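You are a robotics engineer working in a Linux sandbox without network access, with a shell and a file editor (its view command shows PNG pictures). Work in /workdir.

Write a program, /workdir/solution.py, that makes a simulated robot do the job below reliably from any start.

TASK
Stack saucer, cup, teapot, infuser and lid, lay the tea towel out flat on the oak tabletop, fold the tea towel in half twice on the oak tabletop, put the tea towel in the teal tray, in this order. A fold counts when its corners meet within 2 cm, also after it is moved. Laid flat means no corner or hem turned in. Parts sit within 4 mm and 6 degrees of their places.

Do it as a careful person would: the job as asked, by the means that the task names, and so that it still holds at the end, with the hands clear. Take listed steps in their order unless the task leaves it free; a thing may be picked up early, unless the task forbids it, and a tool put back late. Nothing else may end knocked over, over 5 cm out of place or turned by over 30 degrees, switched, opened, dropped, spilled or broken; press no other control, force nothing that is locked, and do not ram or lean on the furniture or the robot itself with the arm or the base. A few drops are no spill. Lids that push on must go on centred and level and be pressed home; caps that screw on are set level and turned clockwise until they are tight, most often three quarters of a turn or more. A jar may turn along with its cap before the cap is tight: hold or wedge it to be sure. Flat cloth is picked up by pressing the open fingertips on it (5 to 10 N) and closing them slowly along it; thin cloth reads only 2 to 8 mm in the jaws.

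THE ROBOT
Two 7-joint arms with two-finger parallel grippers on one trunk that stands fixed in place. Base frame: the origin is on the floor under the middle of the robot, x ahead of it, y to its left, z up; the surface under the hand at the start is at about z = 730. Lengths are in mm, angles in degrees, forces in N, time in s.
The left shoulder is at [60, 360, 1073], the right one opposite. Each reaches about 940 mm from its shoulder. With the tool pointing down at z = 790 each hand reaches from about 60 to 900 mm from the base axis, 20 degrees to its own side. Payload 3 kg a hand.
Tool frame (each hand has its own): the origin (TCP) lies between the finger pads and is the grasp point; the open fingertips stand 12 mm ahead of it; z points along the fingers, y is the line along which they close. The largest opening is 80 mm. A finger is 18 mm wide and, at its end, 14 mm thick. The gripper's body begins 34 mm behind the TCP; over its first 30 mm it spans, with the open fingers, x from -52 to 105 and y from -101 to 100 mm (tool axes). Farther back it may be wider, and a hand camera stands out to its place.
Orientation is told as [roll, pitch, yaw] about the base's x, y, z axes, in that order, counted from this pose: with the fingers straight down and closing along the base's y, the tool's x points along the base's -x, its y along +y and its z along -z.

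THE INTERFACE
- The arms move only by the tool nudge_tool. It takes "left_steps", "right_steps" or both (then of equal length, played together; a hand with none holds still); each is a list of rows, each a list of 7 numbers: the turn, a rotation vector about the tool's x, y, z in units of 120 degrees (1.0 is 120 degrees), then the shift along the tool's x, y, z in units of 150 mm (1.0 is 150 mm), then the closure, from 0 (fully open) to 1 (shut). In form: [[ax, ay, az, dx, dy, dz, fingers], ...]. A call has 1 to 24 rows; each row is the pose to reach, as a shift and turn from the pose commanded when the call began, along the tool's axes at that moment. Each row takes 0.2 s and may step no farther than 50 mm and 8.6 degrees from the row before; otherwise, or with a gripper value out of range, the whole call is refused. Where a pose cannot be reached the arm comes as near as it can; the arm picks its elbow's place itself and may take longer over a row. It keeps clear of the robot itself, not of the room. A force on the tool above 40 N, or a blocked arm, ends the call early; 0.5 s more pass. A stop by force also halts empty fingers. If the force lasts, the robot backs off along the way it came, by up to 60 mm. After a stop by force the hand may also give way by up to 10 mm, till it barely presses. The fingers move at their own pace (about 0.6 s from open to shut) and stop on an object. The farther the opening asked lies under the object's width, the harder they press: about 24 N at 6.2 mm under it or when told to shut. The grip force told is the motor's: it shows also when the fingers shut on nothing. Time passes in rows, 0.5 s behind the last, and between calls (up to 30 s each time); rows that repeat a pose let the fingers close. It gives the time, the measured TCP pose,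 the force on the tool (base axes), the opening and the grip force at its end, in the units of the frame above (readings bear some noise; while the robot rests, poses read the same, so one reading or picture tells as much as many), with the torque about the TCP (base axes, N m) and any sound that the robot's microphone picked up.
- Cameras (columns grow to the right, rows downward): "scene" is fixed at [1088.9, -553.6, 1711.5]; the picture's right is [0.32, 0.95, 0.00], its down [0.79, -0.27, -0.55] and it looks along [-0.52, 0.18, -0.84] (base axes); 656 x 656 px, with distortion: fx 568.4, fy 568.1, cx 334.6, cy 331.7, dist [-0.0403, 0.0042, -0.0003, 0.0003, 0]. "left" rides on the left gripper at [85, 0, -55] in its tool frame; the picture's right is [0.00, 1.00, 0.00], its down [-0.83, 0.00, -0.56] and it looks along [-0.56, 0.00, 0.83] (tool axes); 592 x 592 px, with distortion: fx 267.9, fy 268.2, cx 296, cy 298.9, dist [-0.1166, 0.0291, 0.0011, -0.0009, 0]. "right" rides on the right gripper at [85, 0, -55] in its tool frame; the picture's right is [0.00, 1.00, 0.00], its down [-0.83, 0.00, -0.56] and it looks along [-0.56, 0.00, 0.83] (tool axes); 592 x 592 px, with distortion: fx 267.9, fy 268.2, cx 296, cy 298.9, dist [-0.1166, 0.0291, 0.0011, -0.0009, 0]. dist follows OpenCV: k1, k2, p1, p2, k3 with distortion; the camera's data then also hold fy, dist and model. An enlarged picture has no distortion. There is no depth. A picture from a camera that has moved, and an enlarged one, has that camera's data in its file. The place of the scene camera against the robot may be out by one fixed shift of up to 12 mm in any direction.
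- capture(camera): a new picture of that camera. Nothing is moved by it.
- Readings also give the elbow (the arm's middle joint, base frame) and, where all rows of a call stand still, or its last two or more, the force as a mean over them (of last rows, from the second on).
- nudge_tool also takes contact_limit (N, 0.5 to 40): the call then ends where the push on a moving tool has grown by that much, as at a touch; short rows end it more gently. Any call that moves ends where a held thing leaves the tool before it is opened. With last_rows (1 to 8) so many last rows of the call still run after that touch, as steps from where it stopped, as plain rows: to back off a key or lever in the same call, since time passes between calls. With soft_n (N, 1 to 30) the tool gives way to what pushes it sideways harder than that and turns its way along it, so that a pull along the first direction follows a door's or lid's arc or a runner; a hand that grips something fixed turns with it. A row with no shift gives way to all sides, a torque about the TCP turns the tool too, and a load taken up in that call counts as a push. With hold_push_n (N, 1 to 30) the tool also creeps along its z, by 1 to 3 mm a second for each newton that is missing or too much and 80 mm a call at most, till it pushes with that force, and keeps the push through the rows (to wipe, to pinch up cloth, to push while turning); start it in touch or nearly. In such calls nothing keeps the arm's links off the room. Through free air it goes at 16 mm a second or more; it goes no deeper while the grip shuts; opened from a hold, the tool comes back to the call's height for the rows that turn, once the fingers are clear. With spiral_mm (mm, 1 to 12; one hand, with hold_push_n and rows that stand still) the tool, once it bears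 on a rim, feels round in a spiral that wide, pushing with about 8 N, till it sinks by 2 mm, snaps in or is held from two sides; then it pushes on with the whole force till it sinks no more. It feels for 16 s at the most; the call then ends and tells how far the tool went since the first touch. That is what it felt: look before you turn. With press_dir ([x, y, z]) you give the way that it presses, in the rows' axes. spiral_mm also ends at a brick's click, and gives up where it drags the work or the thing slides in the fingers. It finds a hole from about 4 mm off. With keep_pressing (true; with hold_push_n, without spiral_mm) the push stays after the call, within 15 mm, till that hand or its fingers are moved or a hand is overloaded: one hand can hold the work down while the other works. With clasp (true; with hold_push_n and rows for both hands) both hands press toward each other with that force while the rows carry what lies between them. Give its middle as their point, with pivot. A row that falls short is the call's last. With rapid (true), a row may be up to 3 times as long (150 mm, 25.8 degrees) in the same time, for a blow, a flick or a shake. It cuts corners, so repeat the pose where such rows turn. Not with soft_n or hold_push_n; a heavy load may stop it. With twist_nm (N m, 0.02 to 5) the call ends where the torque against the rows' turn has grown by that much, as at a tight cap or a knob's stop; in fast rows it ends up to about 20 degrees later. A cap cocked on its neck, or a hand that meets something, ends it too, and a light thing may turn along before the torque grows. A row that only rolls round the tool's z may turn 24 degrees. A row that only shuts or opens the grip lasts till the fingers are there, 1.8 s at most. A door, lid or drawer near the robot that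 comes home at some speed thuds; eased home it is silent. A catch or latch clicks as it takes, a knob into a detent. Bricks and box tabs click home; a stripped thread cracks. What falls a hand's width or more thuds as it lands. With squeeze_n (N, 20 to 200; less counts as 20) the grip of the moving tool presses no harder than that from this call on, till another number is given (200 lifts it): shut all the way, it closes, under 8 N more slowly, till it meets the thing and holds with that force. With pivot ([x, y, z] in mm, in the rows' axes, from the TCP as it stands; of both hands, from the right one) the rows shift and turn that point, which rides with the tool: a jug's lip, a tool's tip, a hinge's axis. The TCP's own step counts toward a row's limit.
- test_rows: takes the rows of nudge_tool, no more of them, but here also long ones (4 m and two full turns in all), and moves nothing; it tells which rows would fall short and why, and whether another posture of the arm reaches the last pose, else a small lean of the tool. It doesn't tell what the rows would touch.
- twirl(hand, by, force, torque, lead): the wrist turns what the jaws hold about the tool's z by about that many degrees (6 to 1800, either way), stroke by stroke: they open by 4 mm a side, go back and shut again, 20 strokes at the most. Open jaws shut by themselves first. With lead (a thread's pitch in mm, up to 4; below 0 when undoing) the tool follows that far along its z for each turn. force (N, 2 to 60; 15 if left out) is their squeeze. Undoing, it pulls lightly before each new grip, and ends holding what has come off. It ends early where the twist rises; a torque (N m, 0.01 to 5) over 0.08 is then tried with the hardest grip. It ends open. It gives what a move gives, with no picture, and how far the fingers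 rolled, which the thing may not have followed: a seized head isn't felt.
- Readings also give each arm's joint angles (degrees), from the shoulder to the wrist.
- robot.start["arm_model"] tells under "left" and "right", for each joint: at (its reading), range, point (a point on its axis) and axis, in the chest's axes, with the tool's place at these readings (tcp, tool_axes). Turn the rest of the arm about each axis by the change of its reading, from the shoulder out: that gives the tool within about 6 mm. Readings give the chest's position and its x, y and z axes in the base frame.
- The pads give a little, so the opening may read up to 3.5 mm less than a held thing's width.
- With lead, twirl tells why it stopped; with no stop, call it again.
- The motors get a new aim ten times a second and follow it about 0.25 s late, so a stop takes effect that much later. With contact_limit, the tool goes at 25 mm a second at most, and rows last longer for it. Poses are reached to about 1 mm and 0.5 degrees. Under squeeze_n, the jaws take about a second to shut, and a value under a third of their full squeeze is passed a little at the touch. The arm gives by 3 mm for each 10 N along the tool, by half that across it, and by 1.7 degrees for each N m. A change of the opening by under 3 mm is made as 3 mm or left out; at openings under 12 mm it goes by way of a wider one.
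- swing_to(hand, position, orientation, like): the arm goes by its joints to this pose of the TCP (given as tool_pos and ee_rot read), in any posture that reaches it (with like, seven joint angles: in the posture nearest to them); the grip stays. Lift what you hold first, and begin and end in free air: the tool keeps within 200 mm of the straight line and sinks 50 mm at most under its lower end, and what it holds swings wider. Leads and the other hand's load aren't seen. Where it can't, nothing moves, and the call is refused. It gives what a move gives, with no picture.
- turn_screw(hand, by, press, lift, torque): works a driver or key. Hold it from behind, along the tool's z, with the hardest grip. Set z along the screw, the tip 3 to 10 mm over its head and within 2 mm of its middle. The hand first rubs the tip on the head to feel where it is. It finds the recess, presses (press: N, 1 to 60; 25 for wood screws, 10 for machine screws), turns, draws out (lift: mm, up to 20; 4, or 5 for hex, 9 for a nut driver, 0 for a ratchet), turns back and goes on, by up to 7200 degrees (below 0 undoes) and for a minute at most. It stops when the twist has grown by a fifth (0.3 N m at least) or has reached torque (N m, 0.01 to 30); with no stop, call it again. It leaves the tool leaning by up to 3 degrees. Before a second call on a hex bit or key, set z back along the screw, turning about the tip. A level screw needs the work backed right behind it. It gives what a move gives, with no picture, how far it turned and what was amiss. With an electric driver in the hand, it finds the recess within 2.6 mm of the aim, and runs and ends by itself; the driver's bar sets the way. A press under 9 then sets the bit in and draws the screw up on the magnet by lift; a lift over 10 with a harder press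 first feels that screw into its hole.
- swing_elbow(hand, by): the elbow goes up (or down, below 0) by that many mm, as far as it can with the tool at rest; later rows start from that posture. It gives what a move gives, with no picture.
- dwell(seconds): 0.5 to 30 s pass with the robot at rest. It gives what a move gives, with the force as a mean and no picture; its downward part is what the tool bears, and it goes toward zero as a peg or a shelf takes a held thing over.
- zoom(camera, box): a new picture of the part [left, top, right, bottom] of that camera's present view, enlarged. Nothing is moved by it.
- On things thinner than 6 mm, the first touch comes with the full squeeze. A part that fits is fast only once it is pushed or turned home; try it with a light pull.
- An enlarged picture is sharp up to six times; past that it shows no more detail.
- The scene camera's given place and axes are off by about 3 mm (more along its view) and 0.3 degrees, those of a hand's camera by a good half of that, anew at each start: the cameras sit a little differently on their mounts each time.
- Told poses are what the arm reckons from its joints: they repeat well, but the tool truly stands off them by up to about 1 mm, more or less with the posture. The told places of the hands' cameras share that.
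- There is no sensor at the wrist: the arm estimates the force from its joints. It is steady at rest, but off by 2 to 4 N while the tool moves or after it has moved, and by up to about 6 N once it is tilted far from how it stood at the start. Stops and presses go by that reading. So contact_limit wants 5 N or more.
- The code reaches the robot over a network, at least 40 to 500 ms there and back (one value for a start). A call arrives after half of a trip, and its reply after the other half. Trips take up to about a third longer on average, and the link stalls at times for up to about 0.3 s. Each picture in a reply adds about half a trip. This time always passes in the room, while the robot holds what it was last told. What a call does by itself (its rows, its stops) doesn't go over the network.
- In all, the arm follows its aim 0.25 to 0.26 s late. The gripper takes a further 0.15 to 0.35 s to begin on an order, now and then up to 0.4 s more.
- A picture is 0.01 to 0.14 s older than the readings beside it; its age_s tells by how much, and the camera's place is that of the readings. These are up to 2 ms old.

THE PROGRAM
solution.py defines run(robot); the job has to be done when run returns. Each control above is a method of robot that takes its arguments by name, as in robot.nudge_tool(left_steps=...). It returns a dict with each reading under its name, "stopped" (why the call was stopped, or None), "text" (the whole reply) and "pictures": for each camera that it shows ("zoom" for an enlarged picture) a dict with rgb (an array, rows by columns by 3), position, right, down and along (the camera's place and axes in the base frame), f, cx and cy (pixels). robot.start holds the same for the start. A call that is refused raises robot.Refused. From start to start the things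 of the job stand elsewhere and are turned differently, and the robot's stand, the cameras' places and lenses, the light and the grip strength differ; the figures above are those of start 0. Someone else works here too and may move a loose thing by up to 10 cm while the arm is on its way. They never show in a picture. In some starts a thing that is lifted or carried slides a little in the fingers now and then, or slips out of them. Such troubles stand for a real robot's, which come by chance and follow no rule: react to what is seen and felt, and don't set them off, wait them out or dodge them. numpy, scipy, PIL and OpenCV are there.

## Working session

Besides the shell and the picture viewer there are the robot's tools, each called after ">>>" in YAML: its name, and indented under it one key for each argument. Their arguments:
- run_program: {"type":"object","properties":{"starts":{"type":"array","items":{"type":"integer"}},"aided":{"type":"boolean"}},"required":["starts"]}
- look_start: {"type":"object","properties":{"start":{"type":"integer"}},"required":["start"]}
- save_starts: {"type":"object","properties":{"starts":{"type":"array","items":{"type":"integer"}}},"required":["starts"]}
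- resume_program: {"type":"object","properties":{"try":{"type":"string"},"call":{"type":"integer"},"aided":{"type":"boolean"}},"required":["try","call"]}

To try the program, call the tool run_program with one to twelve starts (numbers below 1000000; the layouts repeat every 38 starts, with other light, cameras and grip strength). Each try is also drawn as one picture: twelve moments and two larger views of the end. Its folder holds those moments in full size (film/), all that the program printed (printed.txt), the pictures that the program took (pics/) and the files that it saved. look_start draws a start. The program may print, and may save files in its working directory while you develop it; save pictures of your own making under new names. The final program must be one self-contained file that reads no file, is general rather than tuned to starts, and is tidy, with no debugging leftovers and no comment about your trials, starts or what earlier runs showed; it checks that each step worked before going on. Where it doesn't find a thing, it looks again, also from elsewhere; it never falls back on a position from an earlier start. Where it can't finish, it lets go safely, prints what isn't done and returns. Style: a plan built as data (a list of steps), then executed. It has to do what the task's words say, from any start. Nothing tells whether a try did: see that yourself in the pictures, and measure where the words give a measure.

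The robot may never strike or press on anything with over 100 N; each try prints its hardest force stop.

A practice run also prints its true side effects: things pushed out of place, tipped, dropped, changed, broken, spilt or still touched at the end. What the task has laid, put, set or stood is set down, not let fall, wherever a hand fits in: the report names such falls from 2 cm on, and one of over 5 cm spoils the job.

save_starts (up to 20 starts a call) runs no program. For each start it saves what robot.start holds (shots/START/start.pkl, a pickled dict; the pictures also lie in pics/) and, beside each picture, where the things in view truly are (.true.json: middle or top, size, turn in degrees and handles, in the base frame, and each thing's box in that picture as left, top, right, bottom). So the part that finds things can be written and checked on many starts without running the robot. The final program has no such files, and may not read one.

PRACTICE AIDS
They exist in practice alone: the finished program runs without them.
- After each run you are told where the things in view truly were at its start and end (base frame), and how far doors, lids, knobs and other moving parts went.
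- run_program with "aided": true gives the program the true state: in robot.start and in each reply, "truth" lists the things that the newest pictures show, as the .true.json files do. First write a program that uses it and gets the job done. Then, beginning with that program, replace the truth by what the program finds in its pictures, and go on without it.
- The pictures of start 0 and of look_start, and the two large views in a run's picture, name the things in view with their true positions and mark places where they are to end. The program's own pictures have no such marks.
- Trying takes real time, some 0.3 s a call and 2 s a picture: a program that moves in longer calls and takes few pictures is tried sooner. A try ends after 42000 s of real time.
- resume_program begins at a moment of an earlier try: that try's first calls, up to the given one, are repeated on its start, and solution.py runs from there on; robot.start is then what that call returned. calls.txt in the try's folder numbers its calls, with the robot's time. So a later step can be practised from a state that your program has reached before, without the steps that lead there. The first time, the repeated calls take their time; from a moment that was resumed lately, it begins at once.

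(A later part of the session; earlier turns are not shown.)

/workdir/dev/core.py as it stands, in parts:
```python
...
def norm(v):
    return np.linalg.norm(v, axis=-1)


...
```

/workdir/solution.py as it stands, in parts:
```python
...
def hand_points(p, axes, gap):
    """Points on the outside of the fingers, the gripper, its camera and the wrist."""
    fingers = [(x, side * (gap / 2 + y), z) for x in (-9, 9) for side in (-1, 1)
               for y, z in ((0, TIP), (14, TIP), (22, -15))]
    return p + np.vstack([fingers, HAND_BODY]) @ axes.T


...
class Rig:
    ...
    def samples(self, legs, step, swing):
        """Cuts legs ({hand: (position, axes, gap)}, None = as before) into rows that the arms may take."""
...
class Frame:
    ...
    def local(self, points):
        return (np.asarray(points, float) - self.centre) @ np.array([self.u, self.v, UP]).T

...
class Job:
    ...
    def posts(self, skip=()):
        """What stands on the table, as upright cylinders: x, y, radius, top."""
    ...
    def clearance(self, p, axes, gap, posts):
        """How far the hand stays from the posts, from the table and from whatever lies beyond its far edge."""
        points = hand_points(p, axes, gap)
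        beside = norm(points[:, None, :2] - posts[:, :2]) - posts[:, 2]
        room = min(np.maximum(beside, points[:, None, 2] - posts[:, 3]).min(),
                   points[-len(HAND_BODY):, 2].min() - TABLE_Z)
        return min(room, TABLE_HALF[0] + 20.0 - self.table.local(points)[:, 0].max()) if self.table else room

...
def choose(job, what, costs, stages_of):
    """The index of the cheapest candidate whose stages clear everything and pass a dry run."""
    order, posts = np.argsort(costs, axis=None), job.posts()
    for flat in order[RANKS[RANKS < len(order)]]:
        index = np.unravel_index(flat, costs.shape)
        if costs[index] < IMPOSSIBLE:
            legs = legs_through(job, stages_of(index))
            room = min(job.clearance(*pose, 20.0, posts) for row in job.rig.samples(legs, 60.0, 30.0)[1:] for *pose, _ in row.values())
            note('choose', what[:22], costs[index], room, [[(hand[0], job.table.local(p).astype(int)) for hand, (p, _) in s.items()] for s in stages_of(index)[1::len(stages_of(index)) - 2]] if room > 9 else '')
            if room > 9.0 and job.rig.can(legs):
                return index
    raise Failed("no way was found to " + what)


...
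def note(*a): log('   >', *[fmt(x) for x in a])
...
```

```bash
cd /workdir; cat dev/towel.py dev/e20.py dev/dbg.py dev/b.sh
```

```text
# ---------------------------------------------------------------- laying the towel out

def pinching_cost(job, hand, points, spread):
    """A cost for how badly a hand could pinch at points that may turn out so far from these."""
    return (lacking(spare_reach(hand, at_height(points, TABLE_Z + 14.0)), spread - 30.0, 20.0)
            + lacking(clear_of_trays(job, points), spread + 10.0, 20.0)
            + lacking(clear_of_china(job, points), spread + 90.0, 20.0))


@dataclass
class Lay:
    """Where two hands end up laying the towel down: the middle between them, the heading from the left hand to
    the right one, and on which side of that line the towel trails. grips: the hands' yaws against that line."""
    middle: np.ndarray
    angle: np.ndarray
    side: np.ndarray
    grips: dict

    def at(self, along, back, h=0.0):
        return self.middle + bearing(self.angle) * along + bearing(self.angle + 90.0 * self.side) * back + UP * h

    def stage(self, span, back, h):
        return {hand: (self.at(way * span / 2, back, h), self.angle + self.grips[hand]) for hand, way in zip(HANDS, (-1, 1))}

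    def stages(self, span):
        depth = hang(span)
        return [self.stage(span, *place) for place in ((depth + 20.0, depth + 45.0), (depth + 5.0, depth - 5.0),
                                                       (0.7 * depth, 0.68 * depth), (0.3 * depth, 0.3 * depth + 10.0),
                                                       (25.0, 45.0), (0.0, 20.0))]

    def among(self, index):
        return Lay(self.middle[index], self.angle[index], self.side[index], self.grips)


def hang(span):
    """How far the towel hangs below two hands that hold it taut so far apart."""
    return float(np.interp(span, (245.0, 360.0, 450.0), (375.0, 290.0, 230.0)))


def plan_lay(job, span, grips, side):
    """Chooses where to lay the towel down so that it lies free and within reach."""
    rig, depth = job.rig, hang(span)
    grid = np.meshgrid(np.arange(-265.0, 170.0, 29.0), np.arange(-150.0, 151.0, 15.0), np.arange(0.0, 360.0, 15.0), (1.0, -1.0))
    u, v, angle, sides = (x.ravel() for x in grid)
    lays = Lay(job.table.at(u, v), job.table.angle + angle, sides, grips)
    half, far = max(span, 240.0) / 2 + 15.0, np.interp(span, (360.0, 450.0), (1.0, 0.45))
    costs = 25.0 * (sides != side) + norm(lays.middle - job.towel) / 60.0
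    costs += np.abs(wrap(lays.angle - heading(rig.aim["right"][0] - rig.aim["left"][0]))) / 10.0
    for along, back in product((-1.0, 0.0, 1.0), (0.0, 0.5, 1.0)):
        point = lays.at(along * half * (1.0 - back + back * far), back * depth)
        costs += lacking(-job.table.outside(TABLE_HALF, point), 20.0, 6.0) + lacking(clear_of_trays(job, point), 20.0, 8.0)
    best = np.argsort(costs)[:600]
    lays, costs = lays.among(best), costs[best]
    stages = lays.stages(span)
    costs += stage_cost(job, stages[0]) / 2 + stage_cost(job, stages[3]) / 2 + stage_cost(job, stages[-1])
    for hand, way in zip(HANDS, (-1, 1)):
        costs += pinching_cost(job, hand, lays.at(way * span / 2, 0.0), 20.0)
        costs += pinching_cost(job, hand, lays.at(way * half * far, depth * 0.8), 20.0) / 4
    lift = {hand: (at_height(p, max(p[2], TABLE_Z + 200.0)), yaw_of(axes)) for hand, (p, axes) in rig.aim.items()}
    return lays.among(choose(job, "lay the towel down", costs, lambda i: [lift] + lays.among(i).stages(span)))


def take_two(job, pairs):
    """Pinches the best of some pairs (cost, tip, tip) with both hands."""
    options = []
    for cost, *tips in pairs:
        for left, right in (tips, tips[::-1]):
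            options += [(cost + more, poses) for more, poses in press_pairs(job, dict(left=left.pinches, right=right.pinches), 40.0)]
    if not pinch(job, reachable(job, options, 40.0), 40.0):
        release(job, HANDS, 40.0)
        raise Failed("the towel was not gripped by both hands")


def lane(job):
    """The line between the trays, as a place along the table's v, that the towel is best laid along."""
    lines = job.table.at(np.linspace(-270.0, 120.0, 14), np.arange(-120.0, 120.0, 2.0)[:, None])
    costs = lacking(clear_of_trays(job, lines).min(1), TOWEL[1] / 2 + 45.0, 20.0)
    costs += lacking(clear_of_trays(job, lines).min(1), TOWEL[1] / 2 + 10.0, 1.0)
    reach = [lacking(spare_reach(hand, lines[:, end] + UP * 14.0), 5.0, 6.0) for hand in HANDS for end in (1, -2)]
    return job.table.local(lines[np.argmin(costs + np.minimum(reach[0] + reach[3], reach[1] + reach[2])), 0])[1]


def drag(job, point, shift, yaw):
    """Slides the towel by a point near its leading edge, with the open fingertips pressed on it."""
    options = []
    for hand in HANDS:
        cost, p, axes = press_pose(job, hand, point + shift, yaw, OPEN)
        start = at_height(point, p[2])
        options.append((cost + job.pose_cost(hand, start, axes, OPEN, job.posts()), hand, start, axes))
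    cost, hand, p, axes = min(options, key=lambda option: option[0])
    job.park(other(hand))
    press(job, {hand: (p, axes)}, OPEN, 4.0, False)
    job.rig.move(hand, (job.rig.aim[hand][0] + shift,), (), step=12.0, hold_push_n=4.0, press_dir=[float(x) for x in -axes[2]])
    release(job, [hand], OPEN)
    job.towel = job.towel + shift


def draw_onto_table(job, outline):
    """Draws the towel by its far edge until all of it lies on the table."""
    frame, size = outline.box(job.table.angle)
    far = frame.at(size[0] / 2 - 18.0, 0.0)
    goal = job.table.at(TOWEL[0] - TABLE_HALF[0] - 8.0, lane(job))
    drag(job, far, at_height(goal - far, 0.0), frame.angle)


def is_flat(job, outline):
    frame, size = outline.box(job.table.angle)
    corners, deepest = outline.dents(frame, size)
    note('flat', job.table.local(frame.centre), frame.angle - job.table.angle, size, corners, deepest, 'towel')
    return np.all(size > TOWEL - 9.0) and corners.max() < 10.0 and deepest < 10.0


# ---------------------------------------------------------------- folding

def fold_lengthwise(job):
    """Lifts the towel by both ends of its middle line and lays it down sideways."""
    outline = job.outline
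    frame, size = outline.box(job.table.angle)
    ends = [frame.at(u, outline.edges_across(frame, u * 0.92).mean()) for u in (22.0 - size[0] / 2, size[0] / 2 - 22.0)]
    angle = heading(ends[1] - ends[0])
    cost, poses = min((press_pair(job, {near: (ends[0], angle), other(near): (ends[1], angle + 180.0)}, 60.0)
                       for near in HANDS), key=lambda option: option[0])
    note('pair', cost, [(yaw_of(axes) - angle, np.degrees(np.arcsin(axes[:, 2] @ frame.u))) for _, axes in poses.values()])
    if cost >= IMPOSSIBLE:
        raise Failed("the hands do not reach the towel's ends")
    if not pinch(job, poses, 60.0):
        raise Failed("the towel's ends were not gripped")
    creases, sides = np.arange(20.0, 121.0, 10.0)[:, None], np.array([1.0, -1.0])

    def lay(crease, side):
        return [{hand: (at_height(p, TABLE_Z + h) + frame.v * np.asarray((crease - back) * side)[..., None], yaw_of(axes))
                 for hand, (p, axes) in poses.items()} for back, h in ((140, 170), (130, 135), (50, 65), (0, 22))]

    costs = sum(stage_cost(job, stage) for stage in lay(creases, sides)) + ((creases - 70.0) / 20.0) ** 2
    lift = raised(job, HANDS, 170.0)
    i, j = choose(job, "lay the fold down", costs, lambda i: [lift] + lay(creases[i[0], 0], sides[i[1]]))
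    convey(job, [lift], step=30.0)
    convey(job, lay(creases[i, 0], sides[j]), step=25.0)
    release(job, HANDS)
    job.towel = frame.at(0.0, (creases[i, 0] - 60.0) * sides[j])
    job.outline = see_towel(job, closely=True)
    frame, size = job.outline.box(job.table.angle)
    note('fold1', sides[j], job.table.local(frame.centre), frame.angle - job.table.angle, size, [np.diff(job.outline.edges_across(frame, u)) for u in (-160, 160)], 'towel')


def take_with_one_hand(job, point, yaw, gap, stages_of):
    """Pinches the towel at a point with the hand that can best go on through stages. Gives those."""
    options = []
    for hand in HANDS:
        cost, p, axes = press_pose(job, hand, point, yaw, gap)
        stages = stages_of(hand, yaw_of(axes))
        options.append((cost + sum(stage_cost(job, stage) for stage in stages), hand, p, axes, stages))
    cost, hand, p, axes, stages = min(options, key=lambda option: option[0])
    if cost >= IMPOSSIBLE:
        raise Failed("no hand reaches the towel")
    job.park(other(hand))
    if not pinch(job, {hand: (p, axes)}, gap, 8.0):
        raise Failed("the towel was not gripped")
    return hand, stages


def fold_across(job):
    """Lifts the folded strip by its middle and lays it down toward the robot."""
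    frame, size = job.outline.box(job.table.angle)
    middle = frame.at(0.0, 0.0)

    def stages_of(hand, yaw):
        return [{hand: (frame.at(u, 0.0, h), yaw)}
                for u, h in ((0, 120), (0, 235), (110, 225), (100, 185), (-10, 100), (-75, 50), (-95, 24))]

    hand, stages = take_with_one_hand(job, middle, frame.angle + 90.0, OPEN, stages_of)
    convey(job, stages[:2], step=30.0)
    convey(job, stages[2:], step=25.0)
    release(job, [hand])
    job.outline = see_towel(job, closely=True)
    frame, size = job.outline.box(job.table.angle)
    note('fold2', job.table.local(frame.centre), frame.angle - job.table.angle, size, 'towel')


def put_away(job):
    """Takes the packet by its last crease and lays it in the tray."""
    job.tray = find_tray([job.look(job.tray.centre, 330.0)], job.table, tealness, TRAY_HALF, TRAY_RIM) or job.tray
    frame, size = job.outline.box(job.table.angle)
    tray = Frame(job.tray.centre, frame.angle + wrap(job.tray.angle - frame.angle, 180.0))

    def stages_of(hand, yaw):
        turned = yaw + tray.angle - frame.angle
        return ([{hand: (frame.at(u - size[0] / 2, 0.0, h), yaw)} for u, h in ((30, 60), (110, 160), (170, 245))]
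                + [{hand: (tray.at(100.0 - 170.0 * s, 0.0, 24.0 + 170.0 * h), turned)}
                   for s, h in ((0.0, 1.3), (0.03, 1.1), (0.1, 0.9), (0.55, 0.45), (0.85, 0.15), (1.0, 0.0))])

    hand, stages = take_with_one_hand(job, frame.at(18.0 - size[0] / 2, 0.0), frame.angle + 90.0, 60.0, stages_of)
    convey(job, stages[:4], step=30.0)
    convey(job, stages[4:], step=20.0)
    release(job, [hand], 60.0)
    job.towel = tray.centre
    job.outline = see_towel(job)
    note('tray', job.tray.outside(TRAY_HALF, job.outline.rim).max(), 'towel')
IDX = [1, 3, 26, 7, 2, 10, 9, 12, 19, 6, 17, 13, 0, 32]
def setup(job):
    rig = job.rig; T = lambda n: truth(rig, n)
    t = T('oak tabletop'); job.table = tb = Frame(np.array(t['top'], float), t['yaw'] + 90)
    t = TRUTH.get('basket'); job.tray = Frame(np.array(t['top'], float), t['yaw'] + 90) if t else Frame(tb.at(-80, -300), tb.angle)
    job.tea_tray = Frame(tb.at(-71, 278), tb.angle); z = 4.
    for p in PARTS: job.placings[p] = Placing(tb.at(-176, 230, z), UP, tb.angle); z += p.seat
    job.placings[SAUCER] = Placing(tb.at(-176, 230, 4.), UP); job.towel = tb.at(-50, 0)
    job.placings[Part('other', 110., 72., 0, (), ())] = Placing(tb.at(0, 290, 4.), UP)
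def air(job, tag):
    rig = job.rig; C = corners(rig, False); a, b = rig.pose('left')[0], rig.pose('right')[0]; f = Frame(a, heading(b - a))
    L = f.local(C) - [0, 0, a[2] - TABLE_Z]
    log('   > air', tag, 'span %.0f' % norm(a - b), str(L.astype(int).tolist()).replace(' ', ''), [int(norm(C[i] - C[(i + 1) % 4])) for i in range(4)])
def snap(job):
    c = (job.rig.aim['left'][0] + job.rig.aim['right'][0]) / 2 - UP * 150
    x, y = View(job.rig.robot.start['pictures']['scene']).project(c); x, y = np.clip([x, y], 150, 505)
    job.rig.call('zoom', camera='scene', box=[int(x - 150), int(y - 150), int(x + 150), int(y + 150)])
def rapid(job, lay, span, places):
    legs = [{h: (p, leant_for_reach(h, p, y)) for h, (p, y) in lay.stage(span, *pl).items()} for pl in places]
    job.rig.play(legs, step=149., swing=25., rapid=True)
def G(job, pairs, longest, k, it):
    rig = job.rig; mid = job.towel; take_two(job, pairs)
    a, b = rig.aim['left'][0], rig.aim['right'][0]; line = heading(b - a)
    grips = {h: yaw_of(rig.aim[h][1]) - line for h in HANDS}; side = np.sign(np.cross(b - a, mid - a)[2])
    lay = plan_lay(job, longest - 25, grips, side); span = norm(a - b); D = hang(longest - 25)
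    convey(job, [raised(job, HANDS, 200.), lay.stage(span, D + 20, D + 60)])
    span = stretch(job, longest) - 10; D = hang(span)
    if abs(span - (longest - 25)) > 45: lay = plan_lay(job, span, grips, side)
    B, H = D + 20, D + 60
    convey(job, [lay.stage(span, B, H)]); air(job, 'plain')
    if it < 2: snap(job)
    for kind in ('VH', 'HV')[k % 2] if it < 2 else '':
        if kind == 'V': rapid(job, lay, span, [(B, H + d) for d in (0, 145, 145, 0, 0, 145, 145, 0, 0, 0)])
        else: rapid(job, lay, span, [(B - d, H) for d in (145, 290, 290, 145, 0, 0, 145, 290, 290, 145, 0, 0, 0, 0, 0, 0)])
        air(job, kind)
    if it < 2: snap(job)
    mode = k % 3
    if mode == 0: convey(job, lay.stages(span), step=30.)
    else:
        F = D - 60
        convey(job, [lay.stage(span, F - 145, H - 15)])
        rapid(job, lay, span, [(F - 290, H - 15), (F - 145, H - 15), (F, H - 15)] + [(F, H - 15)] * (mode - 1) + [(F - 20, H - 160), (F - 70, max(H - 295, 50))])
        air(job, 'flung')
        convey(job, [lay.stage(span, 25., 45.), lay.stage(span, 0., 20.)], step=25.)
    release(job, HANDS, 45.); job.towel = lay.at(0., D / 2)
def run(robot):
    job = Job(robot); JOB.append(job); setup(job); k = IDX.index(START) if START in IDX else 1
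    try:
        for it in range(4):
            o = see_towel(job); tips = o.tips(); C = corners(job.rig, False)
            if it == 3 or o.area > 0.97 * TOWEL.prod(): break
            near = [min(tips, key=lambda t: norm((t.point - c)[:2])) for c in C]; d = np.array([norm(t.point - c) for t, c in zip(near, C)])
            note('tips', d, [(job.table.local(t.point)[:2].astype(int), int(t.angle)) for t in tips])
            short = [(d[i] + d[j], near[i], near[j]) for i, j in ((0, 1), (2, 3)) if it and max(d[i], d[j]) < 50 and min(d[i], d[j]) < 15 and norm(near[i].point - near[j].point) > 150]
            far = sorted([(-norm(a.point - b.point), a, b) for i, a in enumerate(tips) for b in tips[:i]], key=lambda x: x[0])[:2]
            note('G', it, 'short' if short else 'far')
            try: G(job, short or far, 290. if short else 470., k, it)
            except Failed as e:
                note('FAILED', e)
                if job.rig.aim['left'][0][2] > TABLE_Z + 150 and job.rig.gap['left'] == 0:
                    job.rig.play([{h: (at_height(job.rig.aim[h][0], TABLE_Z + 120),) for h in HANDS}])
                release(job, [h for h in HANDS if job.rig.gap[h] < 20] or HANDS, 45.)
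    except Exception:
        import traceback; log(traceback.format_exc())


# ---- development only
import os, pickle, re, sys
START = int(re.search(r'start(\d+)', os.getcwd()).group(1)) if re.search(r'start(\d+)', os.getcwd()) else -1
LOG = open('log.txt', 'a', buffering=1) if START >= 0 else sys.stdout
TRUTH = {}
JOB = []
NCALL = [0]
def log(*a): print(*a, file=LOG)
def r1(v): return np.round(np.asarray(v, float), 1).tolist()
STD = ('time_s', 'left_', 'right_', 'chest', 'left joints', 'right joints')
_call = Rig.call
def _logged(self, control, **kw):
    t = time.time()
    if not TRUTH:
        for th in self.robot.start.get('truth') or []: TRUTH[th['name']] = th
    rep = _call(self, control, **kw); NCALL[0] += 1
    for th in rep.get('truth') or []: TRUTH[th['name']] = th
    s = '#%d %s' % (NCALL[0], control)
    if control in ('nudge_tool', 'swing_to', 'dwell'):
        for h in HANDS:
            if h+'_steps' in kw or kw.get('hand') == h:
                s += ' %s[%d] %s %s F%s w%.1f/%.0f' % (h[0].upper(), len(kw.get(h+'_steps', [])), rep[h+'_tool_pos'], rep[h+'_ee_rot'], rep.get(h+'_mean force', rep[h+'_wrist_force']), rep[h+'_width'], rep[h+'_finger_force'])
        s += ' t=%s' % rep['time_s']
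    else: s += ' %s' % kw.get('camera', '')
    if control == 'test_rows' and not any('would fall' in k for k in rep): return rep
    if control in ('capture', 'zoom'):
        pic = list(rep['pictures'].values())[0]
        os.makedirs('shots', exist_ok=True)
        cv2.imwrite('shots/%03d.png' % NCALL[0], np.asarray(pic['rgb'])[..., ::-1])
        pickle.dump(dict(pic={k: v for k, v in pic.items() if k != 'rgb'}, truth=dict(TRUTH), camera=kw['camera'], control=control,
                         cast=self.cast.get(kw['camera']), reading={k: v for k, v in self.reading.items() if k not in ('pictures', 'text', 'truth', 'arm_model')}), open('shots/%03d.pkl' % NCALL[0], 'wb'))
    extra = [l for l in rep.get('text', '').split('\n') if l and not l.startswith(STD)] if control not in ('capture', 'zoom') else []
    log(s, 'real=%.0f' % (time.time()-t), ('STOP ' + str(rep['stopped'])) if rep.get('stopped') else '', *[e for e in extra if e != rep.get('stopped')])
    return rep
Rig.call = _logged
def truth(rig, name):
    if not TRUTH:
        for th in rig.robot.start.get('truth') or []: TRUTH[th['name']] = th
    return TRUTH[name]
def corners(rig, say=True):
    t = truth(rig, 'tea towel'); C = np.array(t['own_corners'])
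    if say: log('   towel', C.astype(int).tolist(), t['lies_open'], t['top_z'], 'sides', [int(norm(C[i]-C[(i+1) % 4])) for i in range(4)])
    return C

NAMES = dict(saucer='blue-rimmed saucer', cup='wide teacup', teapot='little teapot', infuser='tea infuser', lid='teapot lid')
def fmt(a):
    if isinstance(a, Part):
        t = TRUTH.get(NAMES[a.name])
        if not t: return a.name
        c = np.array(t['centre'], float)-(14*bearing(t['yaw']) if a is CUP else 0)
        return '%s[true %s y%d t%d]' % (a.name, r1(c), t['yaw'], t['tilt'])
    if isinstance(a, Placing): return 'foot%s tilt%s h%.0f' % (r1(a.foot), r1(np.degrees(a.axis[:2])), a.handle)
    if isinstance(a, Frame): return 'frame%s %.1f' % (r1(a.centre[:2]), a.angle)
    if isinstance(a, View): return ''
    if isinstance(a, Outline): return 'outline(%.0f%% sure %.2f)' % (a.area/TOWEL.prod()*100, a.sure.mean())
    if isinstance(a, str) and a == 'towel':
        t = TRUTH.get('tea towel')
        if not t or not JOB or not JOB[0].table: return a
        return 'TRUE%s %s' % (str([np.round(JOB[0].table.local(c)).astype(int).tolist() for c in t['own_corners']]).replace(' ', ''), t['lies_open'])
    if isinstance(a, (float, np.floating)): return '%.2f' % a
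    if isinstance(a, np.ndarray): return str(r1(a))
    if isinstance(a, (tuple, list)): return '(' + ' '.join(fmt(x) for x in a) + ')'
    return str(a)
def note(*a): log('   >', *[fmt(x) for x in a])
#!/bin/bash
cd /workdir/dev; cat core.py sight.py tea.py job.py stack.py $(ls cloth.py towel.py 2>/dev/null) dbg.py $1.py > ../solution.py; python -c "import ast;ast.parse(open('../solution.py').read())"
```

```bash
cd /workdir; cat dev/mock.py dev/top.py dev/ld.py; nproc; free -g; python -c "import mujoco" 2>&1; pip list 2>/dev/null
```

```text
# smoke test of solution.py on a kinematics-free mock robot: python dev/mock.py START [-v]
import sys, pickle, json, inspect as insp, numpy as np, cv2, time
from scipy.spatial.transform import Rotation
G={'__name__':'sol'}; exec(compile(open('/workdir/solution.py').read(),'solution.py','exec'),G)
globals().update({k:G[k] for k in ('Frame','TOOL_DOWN','CAMERA_AT','CAMERA_AXES','UP','Placing','PARTS','bearing','norm','unit','at_height')})
N=int(sys.argv[1]); S=pickle.load(open('/workdir/shots/%d/start.pkl'%N,'rb')); T={}
for c in ('scene','left','right'):
    d=json.load(open('/workdir/shots/%d/pics/000_%s.true.json'%(N,c)))
    for t in (d if isinstance(d,list) else d['things']): T[t['name']]=t
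t=T['oak tabletop']; TB=Frame(np.array(t.get('top',t.get('centre')),float),t['yaw']+90)
def rect(u,v,a,b): return TB.at(u+np.array([-a,a,a,-a])/2,v+np.array([-b,-b,b,b])/2)
class Mock:
    class Refused(Exception): pass
    def __init__(s):
        s.start=dict(S,truth=list(T.values())); s.r={k:v for k,v in S.items() if k not in('pictures','truth')}; s.t=0; s.state='heap'; s.calls=0
        s.pose={h:(np.array(S[h+'_tool_pos'],float),Rotation.from_euler('xyz',S[h+'_ee_rot'],degrees=True).as_matrix()@TOOL_DOWN) for h in('left','right')}
    def reply(s,stopped=None,**k):
        for h,(p,a) in s.pose.items(): s.r[h+'_tool_pos']=p.round(2).tolist(); s.r[h+'_ee_rot']=Rotation.from_matrix(a@TOOL_DOWN).as_euler('xyz',degrees=True).round(2).tolist()
        s.r['time_s']=round(s.t,1); s.calls+=1; return dict(s.r,stopped=stopped,text='',**k)
    def frames(s): return {f.function:f.frame.f_locals for f in insp.stack(0)}
    def nudge_tool(s,**k):
        F=s.frames(); stopped=None
        for h in('left','right'):
            rows=k.get(h+'_steps')
            if not rows: continue
            R=np.array(rows); assert 1<=len(R)<=24 and R.shape[1]==7 and np.isfinite(R).all()
            assert norm(np.diff(np.vstack([np.zeros(3),R[:,3:6]*150]),axis=0)).max()<=50.01
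            q=Rotation.from_rotvec(np.vstack([np.zeros(3),R[:,:3]*120]),degrees=True); d=(q[:-1].inv()*q[1:]).as_rotvec(degrees=True)
            assert np.all((norm(d)<8.61)|((norm(d[:,:2])<1e-3)&(norm(d)<24))),d
            p,a=s.pose[h]; r=R[-1].copy()
            if 'stretch' in F: r[3:6]*=max(0,1-(22 if F['stretch']['longest']>400 else 50)/2/norm(r[3:6]*150))
            if 'lower' in F and 'contact_limit' in k: stopped='touch'; r[3:6]*=1-F['lower']['beyond']/norm(r[3:6]*150)
            p,a=p+a@r[3:6]*150,a@q[-1].as_matrix()
            if 'hold_push_n' in k: p=at_height(p,744.)
            s.pose[h]=(p,a); w=80*(1-r[6]); part=next((f['part'] for f in F.values() if isinstance(f.get('part'),G['Part'])),None)
            s.r[h+'_width']=w if w>1 else part.jaws[1] if part and part.jaws else 2.0
        s.t+=0.2*len(R)+0.8
        for name in('spread','draw_onto_table','fold_lengthwise','fold_across','put_away'):
            if name in F and 'release' in F: s.state=name
        return s.reply(stopped)
    def test_rows(s,**k):
        assert all(len(v)<=24 for v in k.values()); return {'text':''}
    def dwell(s,**k): return s.reply()
    def towel(s):
        F=s.frames()
        if 'pinch_near' in F:
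            f=F['pinch_near']; tip=at_height(f['place'],730); p=at_height(f['job'].rig.aim[G['other'](f['hand'])][0],730); w=np.cross(UP,unit(p-tip))*60
            return np.array([tip,(tip+p)/2+w,p,(tip+p)/2-w])
        return {'heap':TB.at([-120,-140,-20,60,-10],[30,-70,-80,120,70]),'spread':rect(-150,0,272,270),'draw_onto_table':rect(-80,14 if N==4 else -28,392,270),'fold_lengthwise':rect(-70,0,392,134),'fold_across':rect(-80,0,194,134),'put_away':rect(-80,-300,194,134)}[s.state]
    def capture(s,camera,name=None):
        pic=dict(S['pictures'][camera])
        if camera!='scene':
            p,a=s.pose[camera]; ax=CAMERA_AXES@a.T; pic.update(position=p+a@CAMERA_AT,right=ax[0],down=ax[1],along=ax[2])
        n=pic['rgb'].shape[0]; px=np.stack(np.meshgrid(np.arange(n),np.arange(n)),-1).reshape(-1,1,2).astype(np.float32)
        xy=cv2.undistortPoints(px,np.array([[pic['f'],0,pic['cx']],[0,pic['fy'],pic['cy']],[0,0,1]]),np.array(pic['dist'],float))[:,0]
        ray=np.c_[xy,np.ones(len(xy))]@np.array([pic['right'],pic['down'],pic['along']]); o=np.array(pic['position'])
        rgb=np.full((n*n,3),90,np.uint8)
        for poly,h,col in((rect(0,0,572,840),0,(185,144,98)),(rect(-71,278,350,240),14,(150,95,62)),(rect(-80,-300,250,182),35,(50,125,125)),(s.towel(),2,(190,200,70))):
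            P=o+ray*((730+h-o[2])/np.minimum(ray[:,2:],-1e-3)); m=np.zeros((1500,1500),np.uint8)
            cv2.fillPoly(m,[((poly[:,:2]+[200,900])*16).astype(np.int32)],1,shift=4); ij=np.clip(np.round(P[:,:2]+[200,900]),0,1499).astype(int)
            rgb[m[ij[:,1],ij[:,0]]>0]=col
        pic['rgb']=rgb.reshape(n,n,3); return s.reply(pictures={name or camera:pic})
    def zoom(s,camera,box): return s.capture(camera,'zoom')
AT=[(-176,230),(-41,230),(47,307),(-106,353),(-193,353)]
G['search_parts']=lambda views,parts,table,taken=():{p:Placing(TB.at(*AT[PARTS.index(p)],4.),UP) for p in parts}
G['handle_heading']=lambda v,p,pl: pl.handle or TB.angle+90
G['fit_part']=lambda v,p,g,search=6.:(Placing(g.foot.copy(),g.axis,g.handle),0.7)
G['mark_match']=lambda *a,**k:0.9
if 'log' in G:
    cv2.imwrite=lambda *a:None; G['os'].makedirs=lambda *a,**k:None; G['open']=lambda *a:open('/dev/null','wb')
    G['log']=lambda *a: print(*[(str(x)[-700:] if 'Traceback' in str(x) else str(x))[:1500 if 'Traceback' in str(x) else 200] for x in a]) if '-v' in sys.argv or any(k in ' '.join(map(str,a)) for k in('FAILED','Traceback')) else None
m=Mock(); t=time.time(); G['run'](m); print(N,'state',m.state,'sim s',round(m.t),'calls',m.calls,'cpu %.0f'%(time.time()-t))
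# top-down ortho crops of logged shots with true corners: python dev/top.py RUN_startN out cols shot...  (or 'tips')
exec(open('/workdir/dev/ld.py').read())
import re
def top(run,n,half=260,px=1.0,at=None):
    v,d=shot(run,n); T=d['truth']; N=int(re.search(r'start(\d+)',glob.glob('/workdir/runs/%s'%run)[0]).group(1)); t=start(N%38)[1]['oak tabletop']
    tb=Frame(np.array(t.get('top',t.get('centre')),float),t['yaw']+90); C=np.array(T['tea towel']['own_corners'])
    mid=v.origin+v.axes[2]*(730-v.origin[2])/v.axes[2][2] if at is None else tb.at(*at)
    low=C[C[:,2]<745]
    if at is None and len(low): mid=low.mean(0)
    f=Frame(mid,tb.angle); P=f.grid(half,half,px,2.)[::-1,::-1]; im=np.ascontiguousarray(sample(v,P))
    for i,c in enumerate(C):
        g=v.origin+(c-v.origin)*(732-v.origin[2])/(c[2]-v.origin[2]); u,w,_=f.local(g); q=(int((half-w)/px),int((half-u)/px))
        if abs(q[0])<5000 and abs(q[1])<5000: cv2.circle(im,q,4,(255,0,0),1); cv2.putText(im,str(i),(q[0]+5,q[1]),0,0.45,(255,0,0),1)
    cv2.putText(im,'%d/%d'%(N,n),(3,14),0,0.5,(0,0,255),1); return im
def before(run,key):
    out=[];last=None
    for l in open(glob.glob('/workdir/runs/%s/log.txt'%run)[0],errors='ignore'):
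        m=re.match(r'#(\d+) (capture|zoom)',l)
        if m: last=int(m.group(1))
        if l.startswith('   > '+key): out.append(last)
    return out
if __name__=='__main__':
    key,cols,half,px,limit=sys.argv[1],int(sys.argv[2]),int(sys.argv[3]),float(sys.argv[4]),int(sys.argv[5]); ims=[]
    for run in sys.argv[6:]: ims+=[top(run+'/',n,half,px) if 0 else top(run,n,half,px) for n in before(run,key)[:limit]]
    save(tile(ims,cols))
import sys, pickle, glob, json, os
_src=''.join(open('/workdir/dev/%s.py'%m).read() for m in ('core','sight','tea','job','stack','cloth','towel') if os.path.exists('/workdir/dev/%s.py'%m))
def note(*a): pass
exec(compile(_src,'lib','exec'))
def load(f):
    d=pickle.load(open(f,'rb')); pic=dict(d['pic'], rgb=cv2.imread(f[:-3]+'png')[...,::-1].copy())
    v=View(pic, d['reading'].get(d['camera']+'_width'))
    if d.get('cast') is not None: v.tones-=d['cast']
    return v, d
def shot(run, n): return load(glob.glob('/workdir/runs/%s/shots/%03d.pkl'%(run,n))[0])
def sample(view, P):
    v,seen=view.sample(view.rgb,P); return (v*np.where(seen,1,0.4)[...,None]).astype(np.uint8)
def start(n):
    s=pickle.load(open('/workdir/shots/%d/start.pkl'%n,'rb')); T={}
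    for c in ('scene','left','right'):
        d=json.load(open('/workdir/shots/%d/pics/000_%s.true.json'%(n,c)))
        for t in (d if isinstance(d,list) else d['things']): T[t['name']]=t
    return s,T
def save(im,name='a'): cv2.imwrite('/workdir/view/%s.png'%name,np.ascontiguousarray(im)[...,::-1])
def tile(ims,cols):
    ims=list(ims); ims+=[np.zeros_like(ims[0])]*(-len(ims)%cols)
    return np.vstack([np.hstack(ims[i:i+cols]) for i in range(0,len(ims),cols)])
def r1(v): return np.round(np.asarray(v, float), 1).tolist()
def overlay(v,part,pl,size=300):
    c=v.project(pl.at(part.height*0.6)); half=v.focal[0]/norm(pl.at(part.height*0.6)-v.origin)*(part.radius*1.25+12); k=size/2/half
    im=cv2.warpAffine(v.rgb,np.array([[k,0,size/2-k*c[0]],[0,k,size/2-k*c[1]]]),(size,size),flags=cv2.INTER_CUBIC)
    S=spokes(pl.axis,48)
    for r,h,w,wt,lo,hi in part.rims:
        P=pl.at(h)+S*r; s=v.origin-P; e=np.degrees(np.arctan2(s@pl.axis,(s*S).sum(-1)))
        for p in (v.project(P)[(e>lo)&(e<hi)]-c)*k+size/2: cv2.circle(im,(int(p[0]*8),int(p[1]*8)),6,(255,0,0),-1,cv2.LINE_AA,3)
    return im
NAMES=dict(saucer='blue-rimmed saucer',cup='wide teacup',teapot='little teapot',infuser='tea infuser',lid='teapot lid')
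def true_placing(T,part):
    t=T[NAMES[part.name]]; c=np.array(t['centre'],float)
    if part is CUP: c-=14*bearing(t['yaw'])
    return Placing(c-UP*part.height/2,UP,t['yaw'])
2
               total        used        free      shared  buff/cache   available
Mem:               3           0           3           0           0           3
Swap:              0           0           0
```

```bash
cd /workdir; dev/b.sh e20; cd /tmp; python /workdir/dev/mock.py 3 -v 2>&1 | grep -v '^#' | head -40
```

```text
   > TRUE[[-59,19,1],[-82,-68,12],[-72,0,40],[97,97,1]] 0.29 outline(19% sure 1.00)
   > tips [62.1, 57.3, 68.4, 43.6] (([-138.0, -69.0] 88) ([-20.0, -81.0] 109) ([58.0, 117.0] 40) ([-120.0, 30.0] 122))
   > G 0 far
   > reach 0 -211.91 ((l [37.2, 90.8] -38.63 20.00) (r [-122.9, -44.2] -11.31 0.08))
   > pinch (2.00 2.00) TRUE[[-59,19,1],[-82,-68,12],[-72,0,40],[97,97,1]] 0.29
   > choose lay the towel down 33.65 19.00 (((l [4.0, 210.0, 278.0]) (r [-381.0, -11.0, 278.0])) ((l [130.0, -8.0, 20.0]) (r [-254.0, -231.0, 20.0])))
   > convey TRUE[[-59,19,1],[-82,-68,12],[-72,0,40],[97,97,1]] 0.29
   > stretch 448.00 TRUE[[-59,19,1],[-82,-68,12],[-72,0,40],[97,97,1]] 0.29
   > convey TRUE[[-59,19,1],[-82,-68,12],[-72,0,40],[97,97,1]] 0.29
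   > air plain span 416 [[135,139,-297],[199,202,-286],[156,149,-258],[-38,149,-297]] [90, 74, 198, 174]
 rapid
    job.rig.play(legs, step=149., swing=25., rapid=True)
    ~~~~~~~~~~~~^^^^^^^^^^^^^^^^^^^^^^^^^^^^^^^^^^^^^^^^
  File "solution.py", line 303, in play
    reply = self.call("nudge_tool", **{hand + "_steps": self.steps(hand, part) for hand in part[0]}, **options)
  File "solution.py", line 1554, in _logged
    rep = _call(self, control, **kw); NCALL[0] += 1
  File "solution.py", line 233, in call
    reply = getattr(self.robot, control)(**arguments)
  File "/workdir/dev/mock.py", line 27, in nudge_tool
    assert norm(np.diff(np.vstack([np.zeros(3),R[:,3:6]*150]),axis=0)).max()<=50.01
           ^^^^^^^^^^^^^^^^^^^^^^^^^^^^^^^^^^^^^^^^^^^^^^^^^^^^^^^^^^^^^^^^^^^^^^^^
AssertionError

3 state heap sim s 28 calls 12 cpu 1
```

```bash
cd /workdir; python - <<'E'
s=open('dev/mock.py').read()
s=s.replace(".max()<=50.01",".max()<=(150.01 if k.get('rapid') else 50.01)").replace("np.all((norm(d)<8.61)|","np.all((norm(d)<(25.8 if k.get('rapid') else 8.61))|")
open('dev/mock.py','w').write(s)
E
cd /tmp; for n in 1 3 26 7 2 10 9 12 19 6 17 13; do python /workdir/dev/mock.py $n -v 2>&1 | grep -v '^#' | grep -E 'choose|FAILED|Trace|Error|state' | cut -c1-110 | head -5; done
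```

```text
   > choose lay the towel down 72.15 -1.40 
   > choose lay the towel down 96.72 -1.43 
   > choose lay the towel down 99.14 -1.98 
   > choose lay the towel down 128.20 -6.93 
   > choose lay the towel down 164.92 -2.06 
   > choose lay the towel down 33.65 19.00 (((l [4.0, 210.0, 278.0]) (r [-381.0, -11.0, 278.0])) ((l [130.0, -
   > choose lay the towel down 33.71 19.00 (((l [4.0, 210.0, 278.0]) (r [-381.0, -11.0, 278.0])) ((l [130.0, -
   > choose lay the towel down 33.98 6.58 
   > choose lay the towel down 34.16 19.00 (((l [4.0, 195.0, 278.0]) (r [-381.0, -26.0, 278.0])) ((l [130.0, -
   > choose lay the towel down 34.59 7.06 
   > choose lay the towel down 53.07 -0.01 
   > choose lay the towel down 55.94 -46.18 
   > choose lay the towel down 59.86 -17.18 
   > choose lay the towel down 62.69 -17.33 
   > choose lay the towel down 65.25 -17.33 
   > choose lay the towel down 32.23 11.22 (((l [-54.0, 216.0, 278.0]) (r [-369.0, -98.0, 278.0])) ((l [124.0,
   > choose lay the towel down 32.26 11.40 (((l [-54.0, 216.0, 278.0]) (r [-369.0, -98.0, 278.0])) ((l [124.0,
   > choose lay the towel down 32.29 12.06 (((l [-54.0, 231.0, 278.0]) (r [-369.0, -83.0, 278.0])) ((l [124.0,
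   > choose lay the towel down 32.58 10.77 (((l [-54.0, 201.0, 278.0]) (r [-369.0, -113.0, 278.0])) ((l [124.0
   > choose lay the towel down 33.16 10.19 (((l [-54.0, 186.0, 278.0]) (r [-369.0, -128.0, 278.0])) ((l [124.0
   > choose lay the towel down 44.97 0.00 
   > choose lay the towel down 46.27 0.00 
   > choose lay the towel down 47.98 0.00 
   > choose lay the towel down 48.18 -2.00 
   > choose lay the towel down 52.65 -2.00 
   > choose lay the towel down 32.13 -0.35 
   > choose lay the towel down 32.22 0.25 
   > choose lay the towel down 32.23 -0.93 
   > choose lay the towel down 32.75 0.87 
   > choose lay the towel down 33.86 -2.00 
   > choose lay the towel down 39.78 0.00 
   > choose lay the towel down 40.48 0.00 
   > choose lay the towel down 40.52 -2.00 
   > choose lay the towel down 41.56 0.00 
   > choose lay the towel down 43.25 -1.51 
   > choose lay the towel down 53.58 -1.11 
   > choose lay the towel down 55.58 -0.31 
   > choose lay the towel down 58.04 0.49 
   > choose lay the towel down 58.68 -0.10 
   > choose lay the towel down 63.93 -1.38 
   > choose lay the towel down 33.65 19.00 (((l [4.0, 210.0, 278.0]) (r [-381.0, -11.0, 278.0])) ((l [130.0, -
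   > choose lay the towel down 33.71 19.00 (((l [4.0, 210.0, 278.0]) (r [-381.0, -11.0, 278.0])) ((l [130.0, -
   > choose lay the towel down 34.16 19.00 (((l [4.0, 195.0, 278.0]) (r [-381.0, -26.0, 278.0])) ((l [130.0, -
   > choose lay the towel down 34.29 -0.50 
   > choose lay the towel down 34.83 0.00 
   > choose lay the towel down 33.63 10.96 (((l [4.0, 210.0, 278.0]) (r [-381.0, -11.0, 278.0])) ((l [130.0, -
   > choose lay the towel down 33.72 11.11 (((l [4.0, 210.0, 278.0]) (r [-381.0, -11.0, 278.0])) ((l [130.0, -
   > choose lay the towel down 34.16 10.73 (((l [4.0, 195.0, 278.0]) (r [-381.0, -26.0, 278.0])) ((l [130.0, -
   > choose lay the towel down 35.22 -2.11 
   > choose lay the towel down 35.26 11.76 (((l [4.0, 180.0, 278.0]) (r [-381.0, -41.0, 278.0])) ((l [130.0, -
   > choose lay the towel down 32.22 11.12 (((l [-54.0, 216.0, 278.0]) (r [-369.0, -98.0, 278.0])) ((l [124.0,
   > choose lay the towel down 32.25 11.29 (((l [-54.0, 216.0, 278.0]) (r [-369.0, -98.0, 278.0])) ((l [124.0,
   > choose lay the towel down 32.29 11.72 (((l [-54.0, 231.0, 278.0]) (r [-369.0, -83.0, 278.0])) ((l [124.0,
   > choose lay the towel down 32.57 10.89 (((l [-54.0, 201.0, 278.0]) (r [-369.0, -113.0, 278.0])) ((l [124.0
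   > choose lay the towel down 33.14 10.53 (((l [-54.0, 186.0, 278.0]) (r [-369.0, -128.0, 278.0])) ((l [124.0
   > choose lay the towel down 39.78 0.56 
   > choose lay the towel down 40.11 1.88 
   > choose lay the towel down 40.48 0.09 
   > choose lay the towel down 41.25 1.64 
   > choose lay the towel down 42.88 0.89 
```

```bash
cd /workdir; cp solution.py /tmp/sol_bak.py; python - <<'E'
s=open('solution.py').read()
s=s.replace("            note('choose',","""            if room < 9:
                rows = job.rig.samples(legs, 60.0, 30.0)[1:]
                r, i, h, pose = min(((job.clearance(*pose, 20.0, posts), i, h, pose) for i, row in enumerate(rows) for h, (*pose, _) in row.items()), key=lambda x: x[0])
                pts = hand_points(*pose, 20.); bes = np.maximum(norm(pts[:, None, :2] - posts[:, :2]) - posts[:, 2], pts[:, None, 2] - posts[:, 3]); a, b = np.unravel_index(bes.argmin(), bes.shape)
                note('WHY', r, i, len(rows), h, job.table.local(pose[0]), 'pt', a, job.table.local(pts[a]), 'post', job.table.local(np.r_[posts[b, :2], posts[b, 3]]), posts[b, 2], 'u', job.table.local(pts)[:, 0].max())
            note('choose',""")
open('solution.py','w').write(s)
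E
cd /tmp; for n in 1 26 2 10 9 12; do python /workdir/dev/mock.py $n -v 2>&1 | grep -E 'WHY' | cut -c1-170 | head -2; done; cp /tmp/sol_bak.py /workdir/solution.py
```

```text
   > WHY -1.40 18 19 right [66.3, -307.3, 20.0] pt 3 [56.2, -316.2, 8.0] post [56.7, -320.8, 35.0] 6.00 u 173.16
   > WHY -1.43 18 20 right [-37.0, -372.5, 45.0] pt 10 [-50.2, -394.5, 33.0] post [-54.0, -397.0, 35.0] 6.00 u 63.89
   > WHY -0.01 13 15 right [59.3, -268.4, 45.0] pt 9 [53.8, -280.7, 33.0] post [50.0, -285.4, 35.0] 6.00 u 165.76
   > WHY -46.18 10 19 right [245.5, -128.2, 278.3] pt 0 [237.5, -117.3, 266.3] post [50.0, -254.1, 35.0] 6.00 u 352.18
   > WHY 0.00 16 17 right [-254.7, -261.2, 20.0] pt 2 [-221.6, -264.0, 35.0] post [-222.9, -266.6, 35.0] 6.00 u -147.83
   > WHY 0.00 16 17 right [-254.7, -246.3, 20.0] pt 2 [-221.6, -249.0, 35.0] post [-223.4, -251.0, 35.0] 6.00 u -147.83
   > WHY -0.35 16 17 right [-190.3, -292.3, 20.0] pt 1 [-165.4, -286.3, 8.0] post [-164.9, -280.7, 35.0] 6.00 u -85.80
   > WHY 0.25 16 17 right [-190.3, -277.3, 20.0] pt 1 [-165.4, -271.3, 8.0] post [-165.1, -265.1, 35.0] 6.00 u -85.80
   > WHY 0.00 16 17 right [-254.7, -261.2, 20.0] pt 2 [-221.7, -264.9, 35.0] post [-218.9, -269.3, 35.0] 6.00 u -147.94
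   > WHY 0.00 16 17 right [-254.7, -246.3, 20.0] pt 2 [-221.7, -249.9, 35.0] post [-219.1, -253.7, 35.0] 6.00 u -147.94
   > WHY -1.11 16 17 right [-254.7, -261.2, 20.0] pt 1 [-229.1, -261.9, 8.0] post [-224.9, -259.3, 35.0] 6.00 u -147.94
   > WHY -0.31 16 17 right [-254.7, -246.3, 20.0] pt 1 [-229.1, -246.9, 8.0] post [-224.4, -243.7, 35.0] 6.00 u -147.94
```

```bash
cd /workdir; ls runs | tr '\n' ' '; echo; for r in 003 004 005 006 007 008 009 010; do for d in runs/${r}_*; do echo $d $(ls $d/shots 2>/dev/null | grep -c png); done; done; cat dev/e3.py | head -45
```

```text
003_start3 004_start3 005_start0 005_start25 005_start6 006_start0 006_start114 006_start152 006_start190 006_start228 006_start266 006_start304 006_start342 006_start38 006_start380 006_start418 006_start76 007_start0 007_start19 007_start38 007_start47 007_start57 007_start9 008_start12 008_start19 008_start26 008_start4 009_start19 010_start19 011_start19 012_start19 013_start19 014_start19 015_start19 016_start19 017_start19 018_start19 019_start19 020_start19 021_start19 022_start19 023_start19 024_start19 025_start19 026_start19 027_start19 028_start19 029_start19 030_start19 031_start19 032_start19 033_start19 033_start3 033_start6 034_start0 034_start1 034_start10 034_start15 034_start2 034_start26 034_start29 034_start32 035_start0 035_start1 035_start10 035_start12 035_start15 035_start2 035_start25 035_start26 035_start3 035_start32 036_start0 036_start1 036_start10 036_start12 036_start19 036_start2 036_start26 036_start3 036_start32 036_start4 036_start7 036_start9 037_start0 037_start1 037_start10 037_start2 037_start26 037_start3 037_start32 037_start4 037_start7 037_start9 
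runs/003_start3 0
runs/004_start3 0
runs/005_start0 0
runs/005_start25 0
runs/005_start6 0
runs/006_start0 1
runs/006_start114 1
runs/006_start152 1
runs/006_start190 1
runs/006_start228 1
runs/006_start266 1
runs/006_start304 1
runs/006_start342 1
runs/006_start38 1
runs/006_start380 1
runs/006_start418 1
runs/006_start76 1
runs/007_start0 4
runs/007_start19 4
runs/007_start38 4
runs/007_start47 4
runs/007_start57 4
runs/007_start9 4
runs/008_start12 8
runs/008_start19 8
runs/008_start26 8
runs/008_start4 8
runs/009_start19 5
runs/010_start19 4
def lay_tail(rig, T, hand, tip, e, yaw, n):
    """hang, then lay the last n mm so that the tip ends at tip"""
    start = tip-e*70
    rig.move(hand, L(hand, rig.aim[hand][0]+UP*80, yaw_of(rig.aim[hand][1])))
    rig.move(hand, L(hand, at_height(rig.aim[hand][0]*0.7+start*0.3, 1050), yaw_of(rig.aim[hand][1])), )
    rig.move(hand, *rig.route(hand, start+UP*490, yaw=yaw), step=40)
    rig.capture('scene'); C = tc(rig, T, 'hang'); k = int(np.argmin(C[:, 2])); length = rig.aim[hand][0][2]-C[k, 2]
    log('length', length, 'lowest', k)
    rig.move(hand, L(hand, start+UP*(length+15), yaw), L(hand, start+e*(n+20)+UP*(length-n+20), yaw), L(hand, start+e*(n+70)+UP*(length-n), yaw), step=35)
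    return k
def run(robot):
    rig = Rig(robot); t = truth(rig, 'oak tabletop'); T = Table(t['top'], t['yaw']+90)
    C = tc(rig, T); m = np.array(truth(rig, 'tea towel')['centre'])
    rig.move('left', (np.array([380., 380, 1080]), tool_axes(0)))
    k0 = 1 if T.ang > 20 or START % 2 else 3
    d = unit(at_height(m-C[k0], 0))
    yaw = pinch_corner(rig, 'right', C[k0], d)
    e = bearing(T.ang-40)
    kA = lay_tail(rig, T, 'right', T.at(-215, 35), e, azimuth('right', T.at(-215, 35)), 190)
    view_from(rig, 'left', T.at(-200, 20), 260, 0)
    C = tc(rig, T, 'tail'); d = unit(at_height(rig.aim['right'][0]-C[kA], 0))
    yawL = pinch_corner(rig, 'left', C[kA], d)
    p = rig.aim['right'][0]; y = yaw_of(rig.aim['right'][1])
    rig.move('right', L('right', at_height(p+e*30, 800), y), (None, None, 50), L('right', at_height(p+e*30, 950), y), *rig.route('right', np.array([380., -500, 1080]), tool_axes(0), gap=80)[2:])
    e2 = bearing(T.ang+40)
    kC = lay_tail(rig, T, 'left', T.at(-200, -10), e2, yawL, 170)
    view_from(rig, 'right', T.at(-185, 5), 260, 0)
    C = tc(rig, T, 'tail2'); d = unit(at_height(rig.aim['left'][0]-C[kC], 0))
    yawR = pinch_corner(rig, 'right', C[kC], d)
    yL = yawL+wrap(T.ang-90-(heading(e)))
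    yR = yawR+wrap(T.ang+90-heading(d))
    rig.together([L('left', T.at(-130, 130, 300), yL), L('left', T.at(-170, 130, 300), yL)], [L('right', T.at(-190, -110, 130), yawR), L('right', T.at(-170, -220, 300), yR)])
    rig.play([{'right': L('right', T.at(-170, -330, 300), yR), 'step': 8}], contact_limit=6)
    span = norm(rig.pose('left')[0]-rig.pose('right')[0]); log('span', span)
    rig.capture('scene'); rig.capture('left'); tc(rig, T, 'stretched')
    vr = 130-span+15
    P = [(-190, 250), (-60, 130), (-10, 110)]
    rig.together([L('left', T.at(u, 130, h), yL) for u, h in P], [L('right', T.at(u, vr, h), yR) for u, h in P], step=35)
    rig.capture('scene'); tc(rig, T, 'crown')
    rig.move('right', L('right', T.at(40, -170, 50), yR), (None, None, 50), L('right', T.at(40, -200, 180), yR))
    view_from(rig, 'right', T.at(-140, 0), 280, 0)
    tc(rig, T, 'released'); log('A', kA, 'C', kC, 'yawL', yL)
```

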